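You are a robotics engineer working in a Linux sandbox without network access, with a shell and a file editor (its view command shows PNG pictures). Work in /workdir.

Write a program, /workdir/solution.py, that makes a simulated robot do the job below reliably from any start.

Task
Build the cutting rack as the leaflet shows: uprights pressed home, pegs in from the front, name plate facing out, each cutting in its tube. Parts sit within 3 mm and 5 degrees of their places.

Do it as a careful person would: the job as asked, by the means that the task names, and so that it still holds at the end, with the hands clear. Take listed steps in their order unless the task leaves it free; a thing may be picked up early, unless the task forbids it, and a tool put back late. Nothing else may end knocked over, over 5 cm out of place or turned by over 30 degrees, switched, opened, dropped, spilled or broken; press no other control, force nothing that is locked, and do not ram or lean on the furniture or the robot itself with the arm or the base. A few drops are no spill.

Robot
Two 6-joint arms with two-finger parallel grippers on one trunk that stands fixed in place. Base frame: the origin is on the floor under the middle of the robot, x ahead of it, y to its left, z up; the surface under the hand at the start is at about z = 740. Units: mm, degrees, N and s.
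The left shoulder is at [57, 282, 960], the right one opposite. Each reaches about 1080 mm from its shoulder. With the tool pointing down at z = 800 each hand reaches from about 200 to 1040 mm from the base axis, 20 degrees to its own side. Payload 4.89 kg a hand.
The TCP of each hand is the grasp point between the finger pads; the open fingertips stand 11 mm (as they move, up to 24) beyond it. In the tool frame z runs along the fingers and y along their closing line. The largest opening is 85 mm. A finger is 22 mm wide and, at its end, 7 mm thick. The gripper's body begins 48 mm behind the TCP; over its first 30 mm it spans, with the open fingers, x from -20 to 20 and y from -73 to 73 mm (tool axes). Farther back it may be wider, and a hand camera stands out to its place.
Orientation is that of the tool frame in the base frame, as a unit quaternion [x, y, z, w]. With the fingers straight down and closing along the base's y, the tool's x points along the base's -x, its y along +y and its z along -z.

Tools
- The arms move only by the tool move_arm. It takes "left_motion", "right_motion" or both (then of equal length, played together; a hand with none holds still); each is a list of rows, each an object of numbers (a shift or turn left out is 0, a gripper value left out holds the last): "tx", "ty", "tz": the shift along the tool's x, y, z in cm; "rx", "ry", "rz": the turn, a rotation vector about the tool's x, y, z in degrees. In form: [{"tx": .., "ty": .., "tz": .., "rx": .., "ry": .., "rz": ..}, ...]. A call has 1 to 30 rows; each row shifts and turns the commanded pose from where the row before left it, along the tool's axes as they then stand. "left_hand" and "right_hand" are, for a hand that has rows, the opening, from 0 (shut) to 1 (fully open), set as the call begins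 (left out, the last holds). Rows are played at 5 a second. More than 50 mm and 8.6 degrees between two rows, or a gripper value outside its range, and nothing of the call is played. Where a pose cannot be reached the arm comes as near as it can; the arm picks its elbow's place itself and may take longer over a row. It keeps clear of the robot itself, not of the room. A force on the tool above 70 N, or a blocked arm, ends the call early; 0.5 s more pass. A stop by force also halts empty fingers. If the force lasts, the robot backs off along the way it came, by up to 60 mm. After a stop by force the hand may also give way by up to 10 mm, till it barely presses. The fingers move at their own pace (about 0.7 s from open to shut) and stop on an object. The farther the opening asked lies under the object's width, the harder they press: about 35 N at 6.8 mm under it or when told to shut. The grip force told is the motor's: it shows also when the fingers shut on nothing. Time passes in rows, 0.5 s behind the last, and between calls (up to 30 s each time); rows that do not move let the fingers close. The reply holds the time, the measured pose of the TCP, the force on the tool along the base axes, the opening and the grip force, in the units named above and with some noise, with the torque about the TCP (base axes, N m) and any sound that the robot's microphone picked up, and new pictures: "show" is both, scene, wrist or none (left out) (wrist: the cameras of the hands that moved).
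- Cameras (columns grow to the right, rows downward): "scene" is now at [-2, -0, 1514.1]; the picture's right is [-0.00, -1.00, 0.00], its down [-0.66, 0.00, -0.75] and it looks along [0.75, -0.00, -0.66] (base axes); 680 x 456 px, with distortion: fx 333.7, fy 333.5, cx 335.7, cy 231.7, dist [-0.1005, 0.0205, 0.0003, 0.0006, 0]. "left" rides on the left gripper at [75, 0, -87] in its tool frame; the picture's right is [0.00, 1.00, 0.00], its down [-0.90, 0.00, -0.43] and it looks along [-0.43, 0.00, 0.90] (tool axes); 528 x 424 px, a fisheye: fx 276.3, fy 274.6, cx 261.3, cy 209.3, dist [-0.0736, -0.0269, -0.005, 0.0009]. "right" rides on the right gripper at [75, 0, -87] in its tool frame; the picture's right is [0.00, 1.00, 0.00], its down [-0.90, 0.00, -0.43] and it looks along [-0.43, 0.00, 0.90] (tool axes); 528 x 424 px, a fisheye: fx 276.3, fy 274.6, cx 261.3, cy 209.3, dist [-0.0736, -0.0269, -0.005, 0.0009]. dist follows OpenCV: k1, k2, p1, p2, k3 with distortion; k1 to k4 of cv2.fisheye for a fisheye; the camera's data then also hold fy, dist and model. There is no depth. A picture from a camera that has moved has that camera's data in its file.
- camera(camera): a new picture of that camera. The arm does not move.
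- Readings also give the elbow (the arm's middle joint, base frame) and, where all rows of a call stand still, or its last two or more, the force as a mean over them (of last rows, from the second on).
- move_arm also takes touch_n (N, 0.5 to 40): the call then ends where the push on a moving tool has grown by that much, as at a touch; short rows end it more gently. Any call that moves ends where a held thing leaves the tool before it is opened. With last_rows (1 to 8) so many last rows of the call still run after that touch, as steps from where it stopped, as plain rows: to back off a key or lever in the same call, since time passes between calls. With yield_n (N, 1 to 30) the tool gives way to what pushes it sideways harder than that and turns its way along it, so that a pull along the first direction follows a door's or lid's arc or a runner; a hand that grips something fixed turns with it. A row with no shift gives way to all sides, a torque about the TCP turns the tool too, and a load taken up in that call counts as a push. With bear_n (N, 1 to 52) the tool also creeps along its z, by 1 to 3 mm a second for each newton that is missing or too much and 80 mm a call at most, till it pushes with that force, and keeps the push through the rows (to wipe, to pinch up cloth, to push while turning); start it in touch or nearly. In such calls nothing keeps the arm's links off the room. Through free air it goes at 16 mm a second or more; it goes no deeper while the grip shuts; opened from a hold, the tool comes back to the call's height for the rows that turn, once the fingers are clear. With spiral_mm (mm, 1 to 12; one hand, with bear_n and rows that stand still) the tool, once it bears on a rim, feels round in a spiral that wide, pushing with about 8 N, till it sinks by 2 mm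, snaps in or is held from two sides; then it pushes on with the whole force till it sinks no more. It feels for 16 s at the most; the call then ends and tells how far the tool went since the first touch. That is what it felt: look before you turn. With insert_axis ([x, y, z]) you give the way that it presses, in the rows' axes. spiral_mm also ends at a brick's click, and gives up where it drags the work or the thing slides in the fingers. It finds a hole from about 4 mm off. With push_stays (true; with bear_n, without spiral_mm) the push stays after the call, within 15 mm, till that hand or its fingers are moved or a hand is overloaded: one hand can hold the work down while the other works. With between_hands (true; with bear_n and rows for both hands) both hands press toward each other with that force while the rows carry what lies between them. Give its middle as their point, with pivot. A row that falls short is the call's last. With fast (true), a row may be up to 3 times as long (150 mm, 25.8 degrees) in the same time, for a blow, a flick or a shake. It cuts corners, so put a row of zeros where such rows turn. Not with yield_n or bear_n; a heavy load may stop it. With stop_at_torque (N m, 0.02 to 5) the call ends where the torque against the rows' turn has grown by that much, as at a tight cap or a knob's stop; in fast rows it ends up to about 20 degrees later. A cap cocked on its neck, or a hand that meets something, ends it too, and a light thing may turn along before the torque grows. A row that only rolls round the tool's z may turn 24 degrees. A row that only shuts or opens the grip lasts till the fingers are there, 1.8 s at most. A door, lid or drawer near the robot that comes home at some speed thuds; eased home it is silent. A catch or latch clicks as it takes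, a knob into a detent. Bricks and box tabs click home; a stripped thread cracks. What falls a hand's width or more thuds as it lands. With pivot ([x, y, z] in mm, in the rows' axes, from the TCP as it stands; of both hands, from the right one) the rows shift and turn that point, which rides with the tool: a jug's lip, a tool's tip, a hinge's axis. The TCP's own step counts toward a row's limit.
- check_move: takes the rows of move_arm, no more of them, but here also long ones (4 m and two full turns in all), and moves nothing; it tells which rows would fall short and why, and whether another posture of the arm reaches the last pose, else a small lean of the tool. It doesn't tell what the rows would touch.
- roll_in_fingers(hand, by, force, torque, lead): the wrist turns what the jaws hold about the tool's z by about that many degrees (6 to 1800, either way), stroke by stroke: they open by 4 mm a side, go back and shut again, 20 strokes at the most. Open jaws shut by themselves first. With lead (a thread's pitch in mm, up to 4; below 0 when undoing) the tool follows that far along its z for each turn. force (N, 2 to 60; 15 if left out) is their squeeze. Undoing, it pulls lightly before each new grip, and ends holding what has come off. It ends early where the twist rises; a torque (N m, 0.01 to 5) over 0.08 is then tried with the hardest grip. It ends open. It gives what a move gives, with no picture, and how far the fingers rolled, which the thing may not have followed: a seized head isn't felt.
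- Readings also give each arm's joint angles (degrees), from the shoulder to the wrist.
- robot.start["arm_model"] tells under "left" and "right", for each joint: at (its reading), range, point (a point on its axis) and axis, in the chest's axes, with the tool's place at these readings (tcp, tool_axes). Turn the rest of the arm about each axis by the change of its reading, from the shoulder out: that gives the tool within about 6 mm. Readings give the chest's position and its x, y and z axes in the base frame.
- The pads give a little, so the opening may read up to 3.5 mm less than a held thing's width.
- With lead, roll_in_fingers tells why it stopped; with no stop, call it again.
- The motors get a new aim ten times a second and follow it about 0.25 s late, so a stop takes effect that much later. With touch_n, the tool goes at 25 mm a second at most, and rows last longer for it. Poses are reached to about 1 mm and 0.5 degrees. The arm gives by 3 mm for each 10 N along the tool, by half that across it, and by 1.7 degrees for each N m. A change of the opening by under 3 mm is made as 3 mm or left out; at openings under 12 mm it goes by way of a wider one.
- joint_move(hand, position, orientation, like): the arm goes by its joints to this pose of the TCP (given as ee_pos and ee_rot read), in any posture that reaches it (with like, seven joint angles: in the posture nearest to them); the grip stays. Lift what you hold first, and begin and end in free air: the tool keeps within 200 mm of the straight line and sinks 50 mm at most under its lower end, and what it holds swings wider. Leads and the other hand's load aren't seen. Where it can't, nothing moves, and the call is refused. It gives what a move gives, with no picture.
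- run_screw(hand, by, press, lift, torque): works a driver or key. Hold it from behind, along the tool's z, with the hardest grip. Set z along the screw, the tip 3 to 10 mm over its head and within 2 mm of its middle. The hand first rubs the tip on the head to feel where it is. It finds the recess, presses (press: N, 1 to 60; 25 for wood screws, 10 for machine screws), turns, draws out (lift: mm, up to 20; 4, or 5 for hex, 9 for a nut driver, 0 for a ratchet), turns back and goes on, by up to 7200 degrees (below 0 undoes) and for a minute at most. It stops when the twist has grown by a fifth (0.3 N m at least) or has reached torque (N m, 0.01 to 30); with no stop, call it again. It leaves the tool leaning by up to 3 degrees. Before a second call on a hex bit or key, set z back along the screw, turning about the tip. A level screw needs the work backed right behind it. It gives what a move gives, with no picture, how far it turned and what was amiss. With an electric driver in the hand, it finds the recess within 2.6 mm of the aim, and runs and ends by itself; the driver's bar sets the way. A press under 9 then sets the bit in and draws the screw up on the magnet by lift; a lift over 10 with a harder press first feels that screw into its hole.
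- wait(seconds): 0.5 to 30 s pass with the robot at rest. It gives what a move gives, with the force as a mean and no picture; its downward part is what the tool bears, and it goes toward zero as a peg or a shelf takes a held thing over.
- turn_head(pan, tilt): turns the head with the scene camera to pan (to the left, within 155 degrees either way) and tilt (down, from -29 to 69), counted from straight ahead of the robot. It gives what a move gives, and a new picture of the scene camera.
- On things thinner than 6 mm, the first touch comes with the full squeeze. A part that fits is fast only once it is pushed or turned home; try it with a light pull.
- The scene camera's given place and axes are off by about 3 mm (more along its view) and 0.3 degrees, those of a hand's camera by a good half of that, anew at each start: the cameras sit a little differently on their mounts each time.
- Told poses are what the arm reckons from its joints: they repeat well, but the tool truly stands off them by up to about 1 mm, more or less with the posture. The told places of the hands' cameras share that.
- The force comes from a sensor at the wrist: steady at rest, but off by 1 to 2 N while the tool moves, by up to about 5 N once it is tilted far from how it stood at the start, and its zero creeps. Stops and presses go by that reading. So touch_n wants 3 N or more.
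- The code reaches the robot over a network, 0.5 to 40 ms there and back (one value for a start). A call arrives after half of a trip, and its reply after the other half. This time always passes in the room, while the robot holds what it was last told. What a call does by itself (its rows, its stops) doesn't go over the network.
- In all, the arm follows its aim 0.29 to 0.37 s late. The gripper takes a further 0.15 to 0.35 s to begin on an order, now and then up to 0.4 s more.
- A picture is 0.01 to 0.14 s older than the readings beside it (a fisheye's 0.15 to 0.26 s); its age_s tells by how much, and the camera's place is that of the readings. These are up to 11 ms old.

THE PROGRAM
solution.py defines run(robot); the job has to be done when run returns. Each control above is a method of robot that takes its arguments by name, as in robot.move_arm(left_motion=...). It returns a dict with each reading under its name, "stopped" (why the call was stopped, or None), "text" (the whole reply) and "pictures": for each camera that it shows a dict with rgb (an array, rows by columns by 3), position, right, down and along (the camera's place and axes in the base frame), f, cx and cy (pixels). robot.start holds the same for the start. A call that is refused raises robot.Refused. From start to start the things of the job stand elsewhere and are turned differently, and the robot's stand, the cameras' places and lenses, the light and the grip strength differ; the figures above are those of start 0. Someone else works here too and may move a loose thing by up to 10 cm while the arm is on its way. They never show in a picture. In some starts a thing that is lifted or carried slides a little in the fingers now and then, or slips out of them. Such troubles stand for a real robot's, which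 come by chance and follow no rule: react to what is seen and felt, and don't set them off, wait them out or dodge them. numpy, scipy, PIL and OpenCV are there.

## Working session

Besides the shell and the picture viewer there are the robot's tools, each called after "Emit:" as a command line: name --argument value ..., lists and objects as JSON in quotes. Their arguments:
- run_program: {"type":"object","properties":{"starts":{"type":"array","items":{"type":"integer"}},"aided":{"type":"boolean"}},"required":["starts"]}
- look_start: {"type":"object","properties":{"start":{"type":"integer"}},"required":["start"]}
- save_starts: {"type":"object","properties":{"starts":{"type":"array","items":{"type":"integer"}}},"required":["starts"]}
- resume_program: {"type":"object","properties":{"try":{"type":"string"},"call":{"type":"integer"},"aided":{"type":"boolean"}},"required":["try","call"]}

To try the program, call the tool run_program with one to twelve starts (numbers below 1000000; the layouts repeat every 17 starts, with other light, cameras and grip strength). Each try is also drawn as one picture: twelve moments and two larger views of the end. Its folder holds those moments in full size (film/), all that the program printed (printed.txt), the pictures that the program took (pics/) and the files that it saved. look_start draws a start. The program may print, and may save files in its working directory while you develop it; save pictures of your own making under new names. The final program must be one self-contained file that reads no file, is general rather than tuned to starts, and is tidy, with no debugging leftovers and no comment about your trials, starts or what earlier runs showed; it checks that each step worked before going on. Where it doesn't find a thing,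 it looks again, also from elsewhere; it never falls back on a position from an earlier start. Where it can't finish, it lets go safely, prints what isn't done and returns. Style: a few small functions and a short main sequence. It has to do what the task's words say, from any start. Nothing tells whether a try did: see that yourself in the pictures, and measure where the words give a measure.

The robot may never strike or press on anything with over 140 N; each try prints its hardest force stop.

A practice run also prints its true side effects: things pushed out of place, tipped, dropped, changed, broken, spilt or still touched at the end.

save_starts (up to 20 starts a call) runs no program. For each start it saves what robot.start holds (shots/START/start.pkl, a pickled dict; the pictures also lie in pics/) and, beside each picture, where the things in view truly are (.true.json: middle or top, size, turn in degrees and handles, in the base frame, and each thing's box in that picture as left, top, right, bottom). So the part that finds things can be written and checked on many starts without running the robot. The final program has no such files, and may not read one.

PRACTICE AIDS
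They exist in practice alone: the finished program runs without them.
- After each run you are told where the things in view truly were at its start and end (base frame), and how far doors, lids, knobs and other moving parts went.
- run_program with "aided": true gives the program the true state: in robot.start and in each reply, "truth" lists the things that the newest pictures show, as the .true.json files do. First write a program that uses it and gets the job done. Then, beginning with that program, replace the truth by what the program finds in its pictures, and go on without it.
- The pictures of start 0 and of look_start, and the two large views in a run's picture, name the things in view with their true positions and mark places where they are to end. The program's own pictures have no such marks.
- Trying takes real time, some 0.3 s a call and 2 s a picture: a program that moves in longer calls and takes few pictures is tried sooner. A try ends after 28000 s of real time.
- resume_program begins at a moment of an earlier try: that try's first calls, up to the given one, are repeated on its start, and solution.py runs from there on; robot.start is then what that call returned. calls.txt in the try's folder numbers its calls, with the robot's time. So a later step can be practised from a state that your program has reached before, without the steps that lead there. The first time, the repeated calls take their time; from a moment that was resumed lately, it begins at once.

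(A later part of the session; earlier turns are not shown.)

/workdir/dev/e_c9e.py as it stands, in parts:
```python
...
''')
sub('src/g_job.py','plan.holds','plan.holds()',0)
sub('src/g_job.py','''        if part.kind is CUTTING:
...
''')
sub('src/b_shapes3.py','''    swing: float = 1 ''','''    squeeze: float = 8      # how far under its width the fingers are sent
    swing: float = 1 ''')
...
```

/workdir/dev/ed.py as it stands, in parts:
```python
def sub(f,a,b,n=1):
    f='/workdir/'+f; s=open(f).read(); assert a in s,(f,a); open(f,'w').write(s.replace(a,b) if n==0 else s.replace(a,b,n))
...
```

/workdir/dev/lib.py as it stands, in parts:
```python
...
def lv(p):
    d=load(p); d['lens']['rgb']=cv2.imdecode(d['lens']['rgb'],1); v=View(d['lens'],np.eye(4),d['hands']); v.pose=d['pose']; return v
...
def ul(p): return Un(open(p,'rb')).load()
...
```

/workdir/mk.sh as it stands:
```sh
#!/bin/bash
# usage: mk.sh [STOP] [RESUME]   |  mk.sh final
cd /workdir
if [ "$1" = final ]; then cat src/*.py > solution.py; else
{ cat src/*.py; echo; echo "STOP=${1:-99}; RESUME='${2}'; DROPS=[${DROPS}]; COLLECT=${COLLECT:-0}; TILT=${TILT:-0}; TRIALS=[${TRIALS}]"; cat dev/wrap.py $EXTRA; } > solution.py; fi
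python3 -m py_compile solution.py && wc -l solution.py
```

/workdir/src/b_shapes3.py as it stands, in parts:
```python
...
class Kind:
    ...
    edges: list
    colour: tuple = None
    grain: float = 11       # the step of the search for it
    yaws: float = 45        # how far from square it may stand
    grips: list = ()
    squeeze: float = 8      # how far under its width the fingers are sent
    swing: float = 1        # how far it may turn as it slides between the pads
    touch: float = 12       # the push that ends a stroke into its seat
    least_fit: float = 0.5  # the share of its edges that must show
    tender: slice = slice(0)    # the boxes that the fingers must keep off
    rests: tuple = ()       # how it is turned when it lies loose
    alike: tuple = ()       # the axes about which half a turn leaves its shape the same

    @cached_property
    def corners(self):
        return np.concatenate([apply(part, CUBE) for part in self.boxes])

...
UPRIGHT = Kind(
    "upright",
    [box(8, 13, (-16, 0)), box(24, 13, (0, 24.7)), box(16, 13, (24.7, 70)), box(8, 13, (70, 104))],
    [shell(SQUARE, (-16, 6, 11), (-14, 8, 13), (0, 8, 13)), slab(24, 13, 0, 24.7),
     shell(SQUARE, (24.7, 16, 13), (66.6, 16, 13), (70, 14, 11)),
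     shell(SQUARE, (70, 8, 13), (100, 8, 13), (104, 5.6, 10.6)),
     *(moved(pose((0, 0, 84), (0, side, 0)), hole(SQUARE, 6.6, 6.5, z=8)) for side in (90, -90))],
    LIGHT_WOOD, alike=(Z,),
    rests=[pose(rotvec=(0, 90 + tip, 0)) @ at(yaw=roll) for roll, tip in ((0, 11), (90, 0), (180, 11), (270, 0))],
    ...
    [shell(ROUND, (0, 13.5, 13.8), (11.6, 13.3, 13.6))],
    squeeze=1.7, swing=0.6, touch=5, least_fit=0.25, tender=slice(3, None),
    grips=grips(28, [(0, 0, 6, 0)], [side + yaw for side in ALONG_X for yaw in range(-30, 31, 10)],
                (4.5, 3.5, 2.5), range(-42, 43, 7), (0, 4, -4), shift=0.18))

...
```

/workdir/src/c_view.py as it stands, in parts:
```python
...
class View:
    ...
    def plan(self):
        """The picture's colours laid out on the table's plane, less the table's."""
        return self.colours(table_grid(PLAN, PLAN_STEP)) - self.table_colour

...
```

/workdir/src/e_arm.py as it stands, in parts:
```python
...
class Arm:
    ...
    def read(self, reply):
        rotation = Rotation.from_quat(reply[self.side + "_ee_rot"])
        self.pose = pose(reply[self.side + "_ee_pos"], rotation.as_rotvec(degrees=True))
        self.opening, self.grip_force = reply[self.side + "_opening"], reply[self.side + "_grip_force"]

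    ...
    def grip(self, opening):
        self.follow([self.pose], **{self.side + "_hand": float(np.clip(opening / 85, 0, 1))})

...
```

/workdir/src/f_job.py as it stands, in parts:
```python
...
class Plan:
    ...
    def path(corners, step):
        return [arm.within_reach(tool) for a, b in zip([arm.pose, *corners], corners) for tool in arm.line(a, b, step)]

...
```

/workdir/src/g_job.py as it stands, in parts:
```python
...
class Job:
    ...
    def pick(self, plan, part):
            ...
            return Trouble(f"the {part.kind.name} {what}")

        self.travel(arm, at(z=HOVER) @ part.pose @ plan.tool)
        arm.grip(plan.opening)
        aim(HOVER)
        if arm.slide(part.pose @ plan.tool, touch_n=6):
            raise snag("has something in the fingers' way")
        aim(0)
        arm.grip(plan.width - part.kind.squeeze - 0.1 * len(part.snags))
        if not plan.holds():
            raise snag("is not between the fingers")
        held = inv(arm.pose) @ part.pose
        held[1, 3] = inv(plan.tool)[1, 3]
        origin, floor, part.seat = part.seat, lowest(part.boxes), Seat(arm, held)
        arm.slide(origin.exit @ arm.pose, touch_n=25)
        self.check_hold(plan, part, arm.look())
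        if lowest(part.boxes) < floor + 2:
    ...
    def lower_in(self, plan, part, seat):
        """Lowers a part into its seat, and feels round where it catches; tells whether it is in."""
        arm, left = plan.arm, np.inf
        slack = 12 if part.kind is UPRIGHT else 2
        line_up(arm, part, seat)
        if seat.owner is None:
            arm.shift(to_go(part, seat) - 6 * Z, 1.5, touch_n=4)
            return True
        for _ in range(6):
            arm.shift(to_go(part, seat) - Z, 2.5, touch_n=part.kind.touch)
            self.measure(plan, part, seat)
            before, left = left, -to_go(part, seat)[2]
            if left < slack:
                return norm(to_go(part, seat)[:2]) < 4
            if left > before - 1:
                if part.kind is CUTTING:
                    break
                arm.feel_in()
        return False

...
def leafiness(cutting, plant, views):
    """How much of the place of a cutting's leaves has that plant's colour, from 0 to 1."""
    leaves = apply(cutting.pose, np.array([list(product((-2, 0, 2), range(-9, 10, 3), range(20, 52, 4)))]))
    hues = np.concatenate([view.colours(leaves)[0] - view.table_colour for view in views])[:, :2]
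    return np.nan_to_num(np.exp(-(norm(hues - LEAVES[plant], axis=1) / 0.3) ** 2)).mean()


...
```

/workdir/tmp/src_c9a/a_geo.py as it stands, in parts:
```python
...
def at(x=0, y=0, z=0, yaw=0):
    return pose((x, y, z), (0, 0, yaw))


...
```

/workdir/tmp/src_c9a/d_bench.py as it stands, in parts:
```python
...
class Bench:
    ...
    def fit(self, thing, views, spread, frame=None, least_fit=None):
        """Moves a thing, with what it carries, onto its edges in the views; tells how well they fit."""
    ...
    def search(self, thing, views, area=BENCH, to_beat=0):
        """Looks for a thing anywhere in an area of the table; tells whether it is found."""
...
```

```bash
cd /workdir && grep '\] X \|!!' runs/054_start27/log.txt | grep -B3 -A14 '!!' | cut -c1-170 | head -30; echo; grep '\] X \|!!' runs/054_start13/log.txt | grep -B2 -A5 '!!' | cut -c1-170 | head -30; echo;  grep '\] X \|!!' runs/054_start204/log.txt | grep -B1 -A5 '24.8 ' | cut -c1-170; grep -B14 -A8 'left the tool' runs/045_start212/log.txt | cut -c1-150
```

```text
[707|997] X l 26.2 27.4 42 26.4 None [-0.5, 0.1, -0.1] [0.5, 0.9, 0.3, 0.9] [0.5, 0.9, 0.3, 0.2, 0.3] HELD
[719|1013] X l 26.1 27.4 35 26.4 None [0.0, 0.1, 0.2] [0.6, 0.1, 0.7, 0.9] [0.9, 0.7, 0.8, 0.9, 0.3] HELD
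[731|1029] X l 26.4 27.4 35 26.8 None [-0.2, -0.3, -0.4] [0.2, 1.0, 0.1, 0.7] [0.6, 0.4, 0.7, 0.6, 0.5] HELD
[734|1033]   !! stopped in row 1 (left hand): the held thing left the tool; the commanded pose is now the measured one | []
[743|1046] X l 26.1 25.4 42 26.4 ! [-0.1, 0.1, -0.4] [0.2, 0.0, 0.0, 0.0] [0.1, 0.0, 0.1, 0.1, 0.0] LOST
[755|1062] X l 26.3 25.4 42 26.4 None [-0.3, -0.5, -0.5] [0.1, 0.0, 0.0, 0.0] [0.1, 0.0, 0.0, 0.0, 0.0] LOST
[767|1078] X l 26.3 27.4 35 26.4 None [0.0, 0.1, 0.3] [0.1, 0.0, 0.1, 0.1] [0.0, 0.1, 0.0, 0.1, 0.0] LOST
[779|1094] X l 26.2 27.4 35 26.4 None [0.6, 0.6, 0.4] [0.0, 0.1, 0.0, 0.0] [0.1, 0.0, 0.1, 0.0, 0.0] LOST
[791|1110] X l 26.2 25.4 42 26.8 None [-0.1, 0.1, -0.2] [0.1, 0.1, 0.1, 0.0] [0.1, 0.1, 0.0, 0.1, 0.1] LOST
[803|1126] X l 26.2 25.4 35 26.8 None [1.0, -0.3, -0.3] [0.1, 0.0, 0.1, 0.0] [0.0, 0.0, 0.0, 0.2, 0.0] LOST
[815|1142] X l 26.3 27.4 42 26.4 None [-0.2, -0.5, -0.2] [0.0, 0.0, 0.0, 0.1] [0.0, 0.1, 0.1, 0.0, 0.1] LOST
[827|1158] X l 26.1 25.4 35 26.4 None [0.5, -0.1, 0.1] [0.0, 0.0, 0.0, 0.1] [0.1, 0.1, 0.1, 0.0, 0.0] LOST
[839|1174] X l 26.4 25.4 42 26.4 None [-0.1, 0.2, -0.0] [0.1, 0.1, 0.0, 0.0] [0.0, 0.0, 0.1, 0.0, 0.0] LOST
[851|1190] X l 26.1 27.4 42 26.8 None [0.6, -0.4, -0.8] [0.0, 0.1, 0.0, 0.2] [0.0, 0.0, 0.0, 0.1, 0.0] LOST
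[872|1219] X l 26.2 25.4 42 27.2 None [0.4, 0.8, 0.2] [0.8, 1.4, 1.4, 0.9] [0.9, 1.1, 0.8, 1.1, 1.5] HELD
[884|1235] X l 26.3 27.4 35 26.8 None [0.4, 0.2, -0.2] [0.3, 0.2, 0.2, 0.2] [0.2, 0.2, 0.2, 0.3, 0.1] HELD
[896|1251] X l 26.3 25.4 42 26.4 None [-0.2, -0.4, 0.2] [1.8, 1.5, 0.9, 1.4] [0.7, 0.6, 1.3, 1.3, 1.0] HELD
[908|1267] X l 26.3 25.4 35 26.8 None [0.2, 0.4, -0.1] [1.8, 1.4, 1.4, 1.4] [1.5, 1.5, 1.3, 1.3, 1.4] HELD

[126|199] X l 26.4 27.4 35 27.4 None [-0.3, 0.3, 0.5] [0.7, 0.6, 0.7, 0.5] [0.2, 0.3, 0.1, 0.6, 0.6] HELD
[138|215] X l 26.3 27.4 35 26.2 None [0.2, -0.5, 0.2] [0.4, 0.5, 0.7, 0.3] [0.6, 1.1, 1.0, 0.5, 0.6] HELD
[141|219]   !! stopped in row 1 (left hand): the held thing left the tool; the commanded pose is now the measured one | []
[150|231] X l 26.1 25.4 35 26.2 ! [0.0, -0.7, -0.6] [0.7, 0.9, 1.2, 0.9] [1.0, 0.4, 0.7, 0.5, 0.7] HELD
[162|247] X l 26.3 27.4 42 26.2 None [0.3, -0.3, 0.2] [1.0, 0.2, 0.5, 0.5] [0.4, 0.7, 0.2, 0.7, 0.6] HELD
[174|262] X l 26.4 25.4 35 27.0 None [-0.0, 0.3, 0.3] [1.0, 0.7, 0.4, 0.8] [0.5, 0.5, 0.4, 0.3, 0.6] HELD
[186|278] X l 26.4 25.4 42 27.4 None [-0.1, -0.3, 0.0] [1.3, 1.3, 1.6, 1.5] [0.6, 0.8, 0.3, 0.6, 0.7] HELD
[198|293] X l 26.3 25.4 35 27.4 None [-0.5, -0.1, -0.1] [0.4, 0.9, 1.1, 0.8] [0.8, 0.8, 1.1, 0.3, 1.1] HELD
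[210|308] X l 26.1 25.4 42 26.2 None [0.6, -0.4, 0.9] [0.7, 0.8, 1.0, 0.9] [1.2, 0.3, 0.8, 1.2, 0.9] HELD
[222|324] X l 26.2 27.4 42 26.2 None [-0.1, -0.0, 0.1] [0.7, 0.2, 0.6, 0.3] [0.2, 0.3, 0.5, 0.3, 0.4] HELD
[225|328]   !! stopped in row 1 (left hand): the held thing left the tool; the commanded pose is now the measured one | []
[234|340] X l 26.2 25.4 42 26.2 ! [0.1, -0.2, 0.4] [0.1, 0.0, 0.0, 0.0] [0.0, 0.0, 0.0, 0.1, 0.1] LOST
[246|356] X l 26.2 25.4 35 26.2 None [-0.8, -0.0, -0.1] [0.0, 0.1, 0.1, 0.1] [0.0, 0.0, 0.2, 0.0, 0.0] LOST
[267|383] X l 26.4 27.4 42 27.0 None [0.2, 0.5, 0.1] [0.6, 0.3, 0.8, 0.3] [0.6, 0.8, 0.6, 1.0, 0.1] HELD
[279|399] X l 26.1 25.4 35 25.8 None [-0.6, 0.2, -0.1] [0.9, 0.9, 0.8, 0.9] [1.2, 1.1, 0.9, 0.8, 0.2] HELD
[291|414] X l 26.2 27.4 35 26.2 None [-0.4, 0.5, 0.7] [0.8, 0.4, 1.0, 0.6] [0.8, 0.6, 1.1, 0.8, 0.4] HELD

[67|127] X r 26.1 27.4 42 26.4 None [-0.3, -0.1, 0.4] [0.7, 0.7, 0.6, 0.0] [0.8, 0.2, 0.3, 0.4, 0.8] HELD
[79|143] X r 26.1 25.4 42 24.8 None [-0.3, -0.6, 0.3] [1.4, 1.9, 1.5, 2.1] [1.7, 1.6, 1.9, 2.2, 2.2] HELD
[91|159] X r 26.4 25.4 35 26.8 None [0.3, -0.3, 0.2] [0.2, 0.5, 0.7, 0.9] [0.8, 0.4, 0.9, 0.8, 0.5] HELD
[103|174] X r 26.2 25.4 35 26.0 None [-0.6, -0.0, 0.6] [0.5, 0.2, 1.1, 0.8] [0.4, 0.3, 0.3, 1.0, 0.2] HELD
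[115|190] X r 26.3 25.4 42 26.4 None [-0.2, -0.4, 0.3] [0.7, 0.6, 0.4, 0.6] [0.8, 0.7, 1.6, 0.4, 0.5] HELD
[127|207] X r 26.3 27.4 35 26.8 None [0.7, -0.3, 0.5] [0.1, 1.0, 0.6, 0.5] [0.5, 0.3, 0.4, 0.4, 1.3] HELD
[139|222] X r 26.3 25.4 35 26.8 None [0.7, -0.2, 0.4] [0.6, 0.3, 0.6, 1.4] [0.1, 1.4, 0.6, 0.2, 0.7] HELD
--
[726|1005]   !! stopped in row 14 (left hand): the held thing left the tool; the commanded pose is now the measured one | []
[731|1012] X l 26.2 25.4 42 24.8 None [-0.5, 0.3, 0.3] [1.8, 2.4, 1.8, 1.6] [0.1, 0.1, 0.1, 0.0, 0.1] LOST
[743|1028] X l 26.3 25.4 35 26.8 None [-0.2, 0.2, 0.3] [0.5, 0.3, 0.7, 0.7] [0.1, 0.4, 0.2, 0.1, 0.2] HELD
[755|1043] X l 26.1 25.4 42 26.0 None [-0.2, -0.5, -0.7] [0.9, 0.6, 1.1, 0.3] [0.5, 0.3, 0.9, 0.9, 0.6] HELD
[767|1059] X l 26.2 27.4 42 26.4 None [-0.2, -0.9, -0.0] [0.6, 0.7, 0.4, 0.1] [0.5, 0.3, 0.9, 0.5, 0.8] HELD
[779|1075] X l 26.2 25.4 35 26.4 None [0.7, -0.2, 0.3] [0.5, 1.0, 0.4, 0.7] [0.1, 0.8, 0.9, 0.7, 1.4] HELD
[791|1090] X l 26.3 27.4 35 26.8 None [-0.6, 0.1, 0.3] [0.4, 0.9, 0.6, 0.6] [0.7, 0.6, 0.5, 0.4, 1.0] HELD
[628|976]   l grip 42.0 -> 42.0 0.1 F [1.9, -1.5, -0.5] 
[631|979]   fit419 v631 base sup 0.64 d -0.1 -0.2 -0.0 / 0.00 0.00 -0.39  at 864.2 -14.1 -2.60
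[631|979]   fit420 v631 cutting sup 0.63 d -0.2 -0.2 0.1 / 0.04 -0.04 -0.00
[631|979] === STEP 16 cutting (resume call 631) real 1500
[631|979] PICK cutting coleus [ 937.6 -365.2  815. ] right cost 6.1 w 28 o 42 at [-0.9 -2.6 27.4] z [0.13, 0.21, -0.97] yaw 59 spare 65
[632|986]   l move err [-2.3 -0.4 -3.7] 0.34yaw F [-0.3, 0.4, -0.6] T0.00 42.0 
[634|992]   r grip 42.0 -> 41.7 0.1 F [-0.3, -0.9, -0.2] 
[636|994]   fit421 v636 cutting block sup 0.80 d -0.7 -0.1 0.0 / 0.00 0.00 -0.01  at 936.9 -365.3 -11.48
[636|994]   fit422 v636 cutting sup 0.63 d 0.1 0.1 0.0 / -0.04 0.00 0.00
[638|999]   r move touch_n=6 err [ 0.1 -0.3 -0.7] -0.13yaw F [-0.1, -1.2, -0.1] T0.02 41.7 
[640|1000]   fit423 v640 cutting block sup 0.75 d 0.3 0.2 0.0 / 0.00 0.00 0.00  at 937.2 -365.1 -11.48
[640|1000]   fit424 v640 cutting sup 0.37 d 0.3 0.0 0.0 / -0.05 0.07 -0.00
[642|1002]   r grip 26.3 -> 27.3 0.9 F [-0.2, -1.0, -0.3] 
[646|1006]   r grip 30.3 -> 30.0 0.1 F [0.1, -1.2, -0.3] 
[647|1009]   !! stopped in row 1 (right hand): the held thing left the tool; the commanded pose is now the measured one | []
[647|1009]   r grip 25.6 -> 25.2 0.0 F [0.0, -1.1, -0.3] stopped in row 1 (right hand): the held thing left the tool; the commanded pose is now the me
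[651|1013]   r grip 29.6 -> 29.1 0.0 F [-0.2, -1.2, -0.1] 
[652|1014]   r grip 24.9 -> 25.2 0.0 F [0.1, -1.0, -0.1] 
[656|1018]   r grip 28.9 -> 29.1 0.0 F [-0.3, -1.2, -0.4] 
[657|1020]   r grip 24.2 -> 24.9 0.5 F [-0.1, -1.0, -0.3] 
[661|1027]   r move touch_n=25 err [-0.2 -0.8  0.2] -0.02yaw F [-0.4, -1.0, -0.8] T-0.02 24.9 
[663|1028]   fit425 v663 cutting HELD sup 0.48 d 0.0 -0.0 0.0 / 0.00 0.00 -0.00
[663|1028]   fit426 v663 cutting HELD sup 0.61 d -0.0 -0.0 -1.7 / -0.00 0.00 -0.00
[663|1028]   fit427 v663 cutting HELD sup 0.65 d -0.0 -0.0 -0.0 / -0.00 -0.01 -0.00
```

```bash
cd /workdir && sed -n 815,882p runs/053_start23/log.txt | grep -v "HELD" | cut -c1-150 | head -50
```

```text
[872|1537]   l grip 42.0 -> 42.4 0.0 F [-1.6, 1.1, -0.4] 
[874|1538]   fit507 v874 cutting block sup 0.78 d 0.6 -1.1 -0.0 / 0.00 0.00 0.12  at 927.9 496.5 -21.28
[874|1538]   fit508 v874 cutting sup 0.57 d -0.1 -0.0 0.0 / 0.01 -0.02 0.00
[876|1543]   l move touch_n=6 err [-0.1  0.6  0.9] 0.20yaw F [-1.7, 1.4, -0.5] T-0.18 42.4 
[878|1544]   fit509 v878 cutting block sup 0.82 d -0.1 0.1 -0.0 / 0.00 0.00 -0.02  at 927.8 496.6 -21.30
[878|1544]   fit510 v878 cutting sup 0.70 d 0.1 -0.0 0.0 / 0.01 0.05 -0.00
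[880|1547]   l grip 26.3 -> 26.8 1.6 F [-1.7, 1.0, -0.7] 
[881|1551]   l move touch_n=25 err [ 0.3 -1.1 -0.2] -0.00yaw F [-1.5, 0.9, -0.7] T-0.18 26.8 
[884|1557] PLACE cutting [983.7 474.8 815. ]
[887|1563]   fit517 v887 cutting block sup 0.88 d -0.5 0.1 -0.0 / 0.00 0.00 0.07  at 927.3 496.8 -21.23
[888|1564]   l move touch_n=12 err [0.8 0.  0.2] 0.09yaw F [-1.4, 1.3, -0.5] T-0.17 26.8 
[889|1565]   l move touch_n=12 err [-0.7  0.  -0.5] 0.13yaw F [-1.5, 0.9, -0.6] T-0.17 26.8 
[890|1566]   l move touch_n=12 err [ 0.4 -0.2  0.4] 0.14yaw F [-1.3, 1.1, -0.7] T-0.16 26.8 
[892|1573]   l move touch_n=5 err [ 0.2 -0.4  2.6] 0.00yaw F [-1.7, 1.8, 4.5] T-0.19 26.8 
[894|1574]   fit521 v894 cutting block sup 0.86 d 0.5 -0.2 -0.0 / 0.00 0.00 -0.07  at 927.8 496.6 -21.30
[895|1576]   l move touch_n=5 err [-0.1 -0.2  3. ] -0.09yaw F [-1.2, 1.2, 0.8] T-0.19 26.8 stopped in row 2 (
[897|1577]   fit525 v897 cutting block sup 0.87 d -0.0 -0.0 -0.0 / 0.00 0.00 0.05  at 927.8 496.5 -21.25
[898|1581]   l move touch_n=25 err [-0.4 -0.2 -0.2] 0.00yaw F [-1.8, 1.0, -0.7] T-0.21 26.8 
[901|1583]   fit529 v901 cutting block sup 0.78 d -0.5 0.1 -0.0 / 0.00 0.00 0.03  at 927.3 496.6 -21.22
[902|1584]   l move touch_n=12 err [0.6 0.4 0.2] 0.14yaw F [-1.6, 1.5, -0.6] T-0.19 26.8 
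[903|1585]   l move touch_n=12 err [-0.6  0.  -0.2] 0.13yaw F [-1.4, 1.1, -0.3] T-0.16 26.8 
[904|1586]   l move touch_n=12 err [ 0.4 -0.1 -0.4] -0.31yaw F [-1.6, 1.4, -0.1] T-0.20 26.8 
[905|1587]   l move touch_n=12 err [ 0.7 -0.1  0.8] 0.12yaw F [-1.6, 1.1, -0.6] T-0.18 26.8 
[906|1588]   l move touch_n=12 err [-0.5  0.1 -0.5] 0.13yaw F [-1.4, 1.2, -0.5] T-0.18 26.8 
[907|1594]   l move touch_n=5 err [-0.8 -0.2  3.1] 0.00yaw F [-2.4, 1.5, 3.0] T-0.25 26.8 
[909|1596]   fit533 v909 cutting block sup 0.80 d 0.2 0.1 -0.0 / 0.00 0.00 -0.05  at 927.5 496.7 -21.28
[910|1597]   l move touch_n=5 err [-0.7 -0.1  3.2] -0.06yaw F [-1.5, 1.6, 1.0] T-0.19 26.8 stopped in row 2 (
[912|1598]   fit537 v912 cutting block sup 0.82 d 0.0 -0.1 -0.0 / 0.00 0.00 -0.10  at 927.6 496.6 -21.37
[913|1602]   l move touch_n=25 err [-0.3 -0.3 -0.7] 0.08yaw F [-1.6, 1.0, -0.8] T-0.19 26.8 
[916|1604]   fit541 v916 cutting block sup 0.76 d -0.2 0.1 -0.0 / 0.00 0.00 0.09  at 927.4 496.7 -21.28
[917|1605]   l move touch_n=12 err [-0.2  0.1 -0.8] 0.21yaw F [-2.1, 1.2, -0.6] T-0.22 26.8 
[918|1606]   l move touch_n=12 err [-0.1  0.2  0.6] 0.19yaw F [-1.8, 1.1, -0.4] T-0.20 26.8 
[920|1614]   l move touch_n=5 err [-0.2  0.   4.4] -0.06yaw F [-1.3, 1.4, 1.1] T-0.20 26.8 stopped in row 1 (
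[922|1615]   fit545 v922 cutting block sup 0.85 d 0.2 -0.2 -0.0 / 0.00 0.00 -0.04  at 927.6 496.6 -21.31
[923|1616]   l move touch_n=5 err [-0.5  0.   4.4] 0.03yaw F [-1.2, 1.7, 1.2] T-0.21 26.8 stopped in row 2 (
[925|1617]   fit549 v925 cutting block sup 0.82 d -0.0 -0.1 0.0 / 0.00 0.00 0.03  at 927.6 496.5 -21.29
[926|1622]   l move touch_n=25 err [ 0.   0.1 -0.4] 0.00yaw F [-1.8, 1.5, -0.7] T-0.20 26.8 
[926|1622] TROUBLE in place : the cutting does not go in
```

```bash
cd /workdir/dev && cat t35.py; cat ed.py; cat > t41.py <<'E'
# yaw of a cutting from look_at views in recoveries
from lib import *
import re
for f in sorted(glob.glob('/workdir/runs/053*/log.txt')):
    d=os.path.dirname(f); L=open(f).read().split('\n')
    for i,l in enumerate(L):
        if '] RECOVER cutting' in l:
            m=next((re.search(r'fit(\d+) v(\d+) cutting sup',x) for x in L[i:i+8] if 'cutting sup' in x),None)
            if not m: continue
            b,t,ids,sp,fr=ul(f'{d}/f{m[1]}.pkl'); v=lv(f'{d}/v{m[2]}.pkl'); p=t.pose; s=[]
            for yaw in range(-90,91,15):
                t.pose=p@at(yaw=yaw); s.append(leafiness(t,t.plant,[v]))
            print(d[18:],m[2],t.plant,np.round(np.array(s)*100).astype(int),range(-90,91,15)[np.argmax(s)])
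E
python3 t41.py
```

```text
from lib import *
import re,collections
R=collections.defaultdict(list)
for f in sorted(glob.glob('/workdir/runs/045*/log.txt')+glob.glob('/workdir/runs/024*/log.txt')):
    st=None; d=os.path.dirname(f); seen=set()
    for l in open(f):
        m=re.search(r'(PICK|PLACE|RECOVER) cutting',l)
        if m: st=m[1]
        m=re.search(r'fit(\d+) v(\d+) cutting (HELD )?sup ([\d.]+)',l)
        if m and m[2] not in seen:
            seen.add(m[2])
            b,t,ids,spread,frame=ul(f'{d}/f{m[1]}.pkl'); v=lv(f'{d}/v{ids[0]}.pkl')
            R[st,m[3]].append((round(float(leafiness(t,t.plant,[v])),2),float(m[4]),t.plant[:2],d[14:].replace('start',''),int(m[1])))
for k,a in R.items(): print(k,len(a),'median',np.median([x[0] for x in a]),sorted(a)[:9],'\n   sup',sorted(a,key=lambda x:x[1])[:5])
def sub(f,a,b,n=1):
    f='/workdir/'+f; s=open(f).read(); assert a in s,(f,a); open(f,'w').write(s.replace(a,b) if n==0 else s.replace(a,b,n))
def between(f,a,b,new):
    f='/workdir/'+f; s=open(f).read(); i=s.index(a); j=s.index(b,i) if b else len(s); open(f,'w').write(s[:i]+new+s[j:])
start13 489 inch plant [18 20 19 17 17 16 15 15 18 17 16 14 18] -75
start204 342 inch plant [54 49 45 44 44 44 46 49 52 54 55 57 54] 75
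start204 449 coleus [76 77 77 77 77 78 80 83 84 84 82 79 76] 30
start208 486 inch plant [54 49 47 46 48 50 53 56 58 61 63 61 54] 60
start208 666 inch plant [51 47 45 45 46 47 50 52 55 57 58 57 51] 60
start208 934 pothos [67 63 62 64 68 71 75 77 78 77 73 71 67] 30
start212 486 inch plant [52 47 44 42 43 48 52 54 58 62 60 58 52] 45
start212 598 coleus [60 57 56 59 62 66 68 72 74 73 70 64 60] 30
start212 776 coleus [59 55 54 57 60 63 66 68 69 68 68 64 59] 30
start23 664 coleus [88 88 87 86 87 85 84 82 83 85 86 88 88] -90
start27 596 pothos [69 68 67 67 67 71 72 74 76 76 74 70 69] 30
```

```bash
cd /workdir/dev && cp -r ../src ../tmp/src_c10a && python3 - <<'E'
from ed import *
sub('src/g_job.py',"arm.grip(plan.width - part.kind.squeeze - 0.1 * len(part.snags))","arm.grip(plan.width - part.kind.squeeze - 0.4 * len(part.snags[1:]))")
sub('src/g_job.py',"""        slack = 12 if part.kind is UPRIGHT else 2
""","")
sub('src/g_job.py',"if left < slack:","if left < part.kind.slack:")
sub('src/b_shapes3.py',"""    least_fit: float = 0.5 ""","""    slack: float = 2        # how far short of its seat it may be let go
    least_fit: float = 0.5 """)
sub('src/b_shapes3.py',"LIGHT_WOOD, alike=(Z,),","LIGHT_WOOD, slack=12, alike=(Z,),")
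sub('src/b_shapes3.py',"touch=5, least_fit=0.25","touch=5, slack=4, least_fit=0.25")
sub('src/b_shapes3.py',"(4.5, 3.5, 2.5), range(-42","(3.5, 2.5), range(-42")
E
cd .. && ./mk.sh
```

```text
1521 solution.py
```

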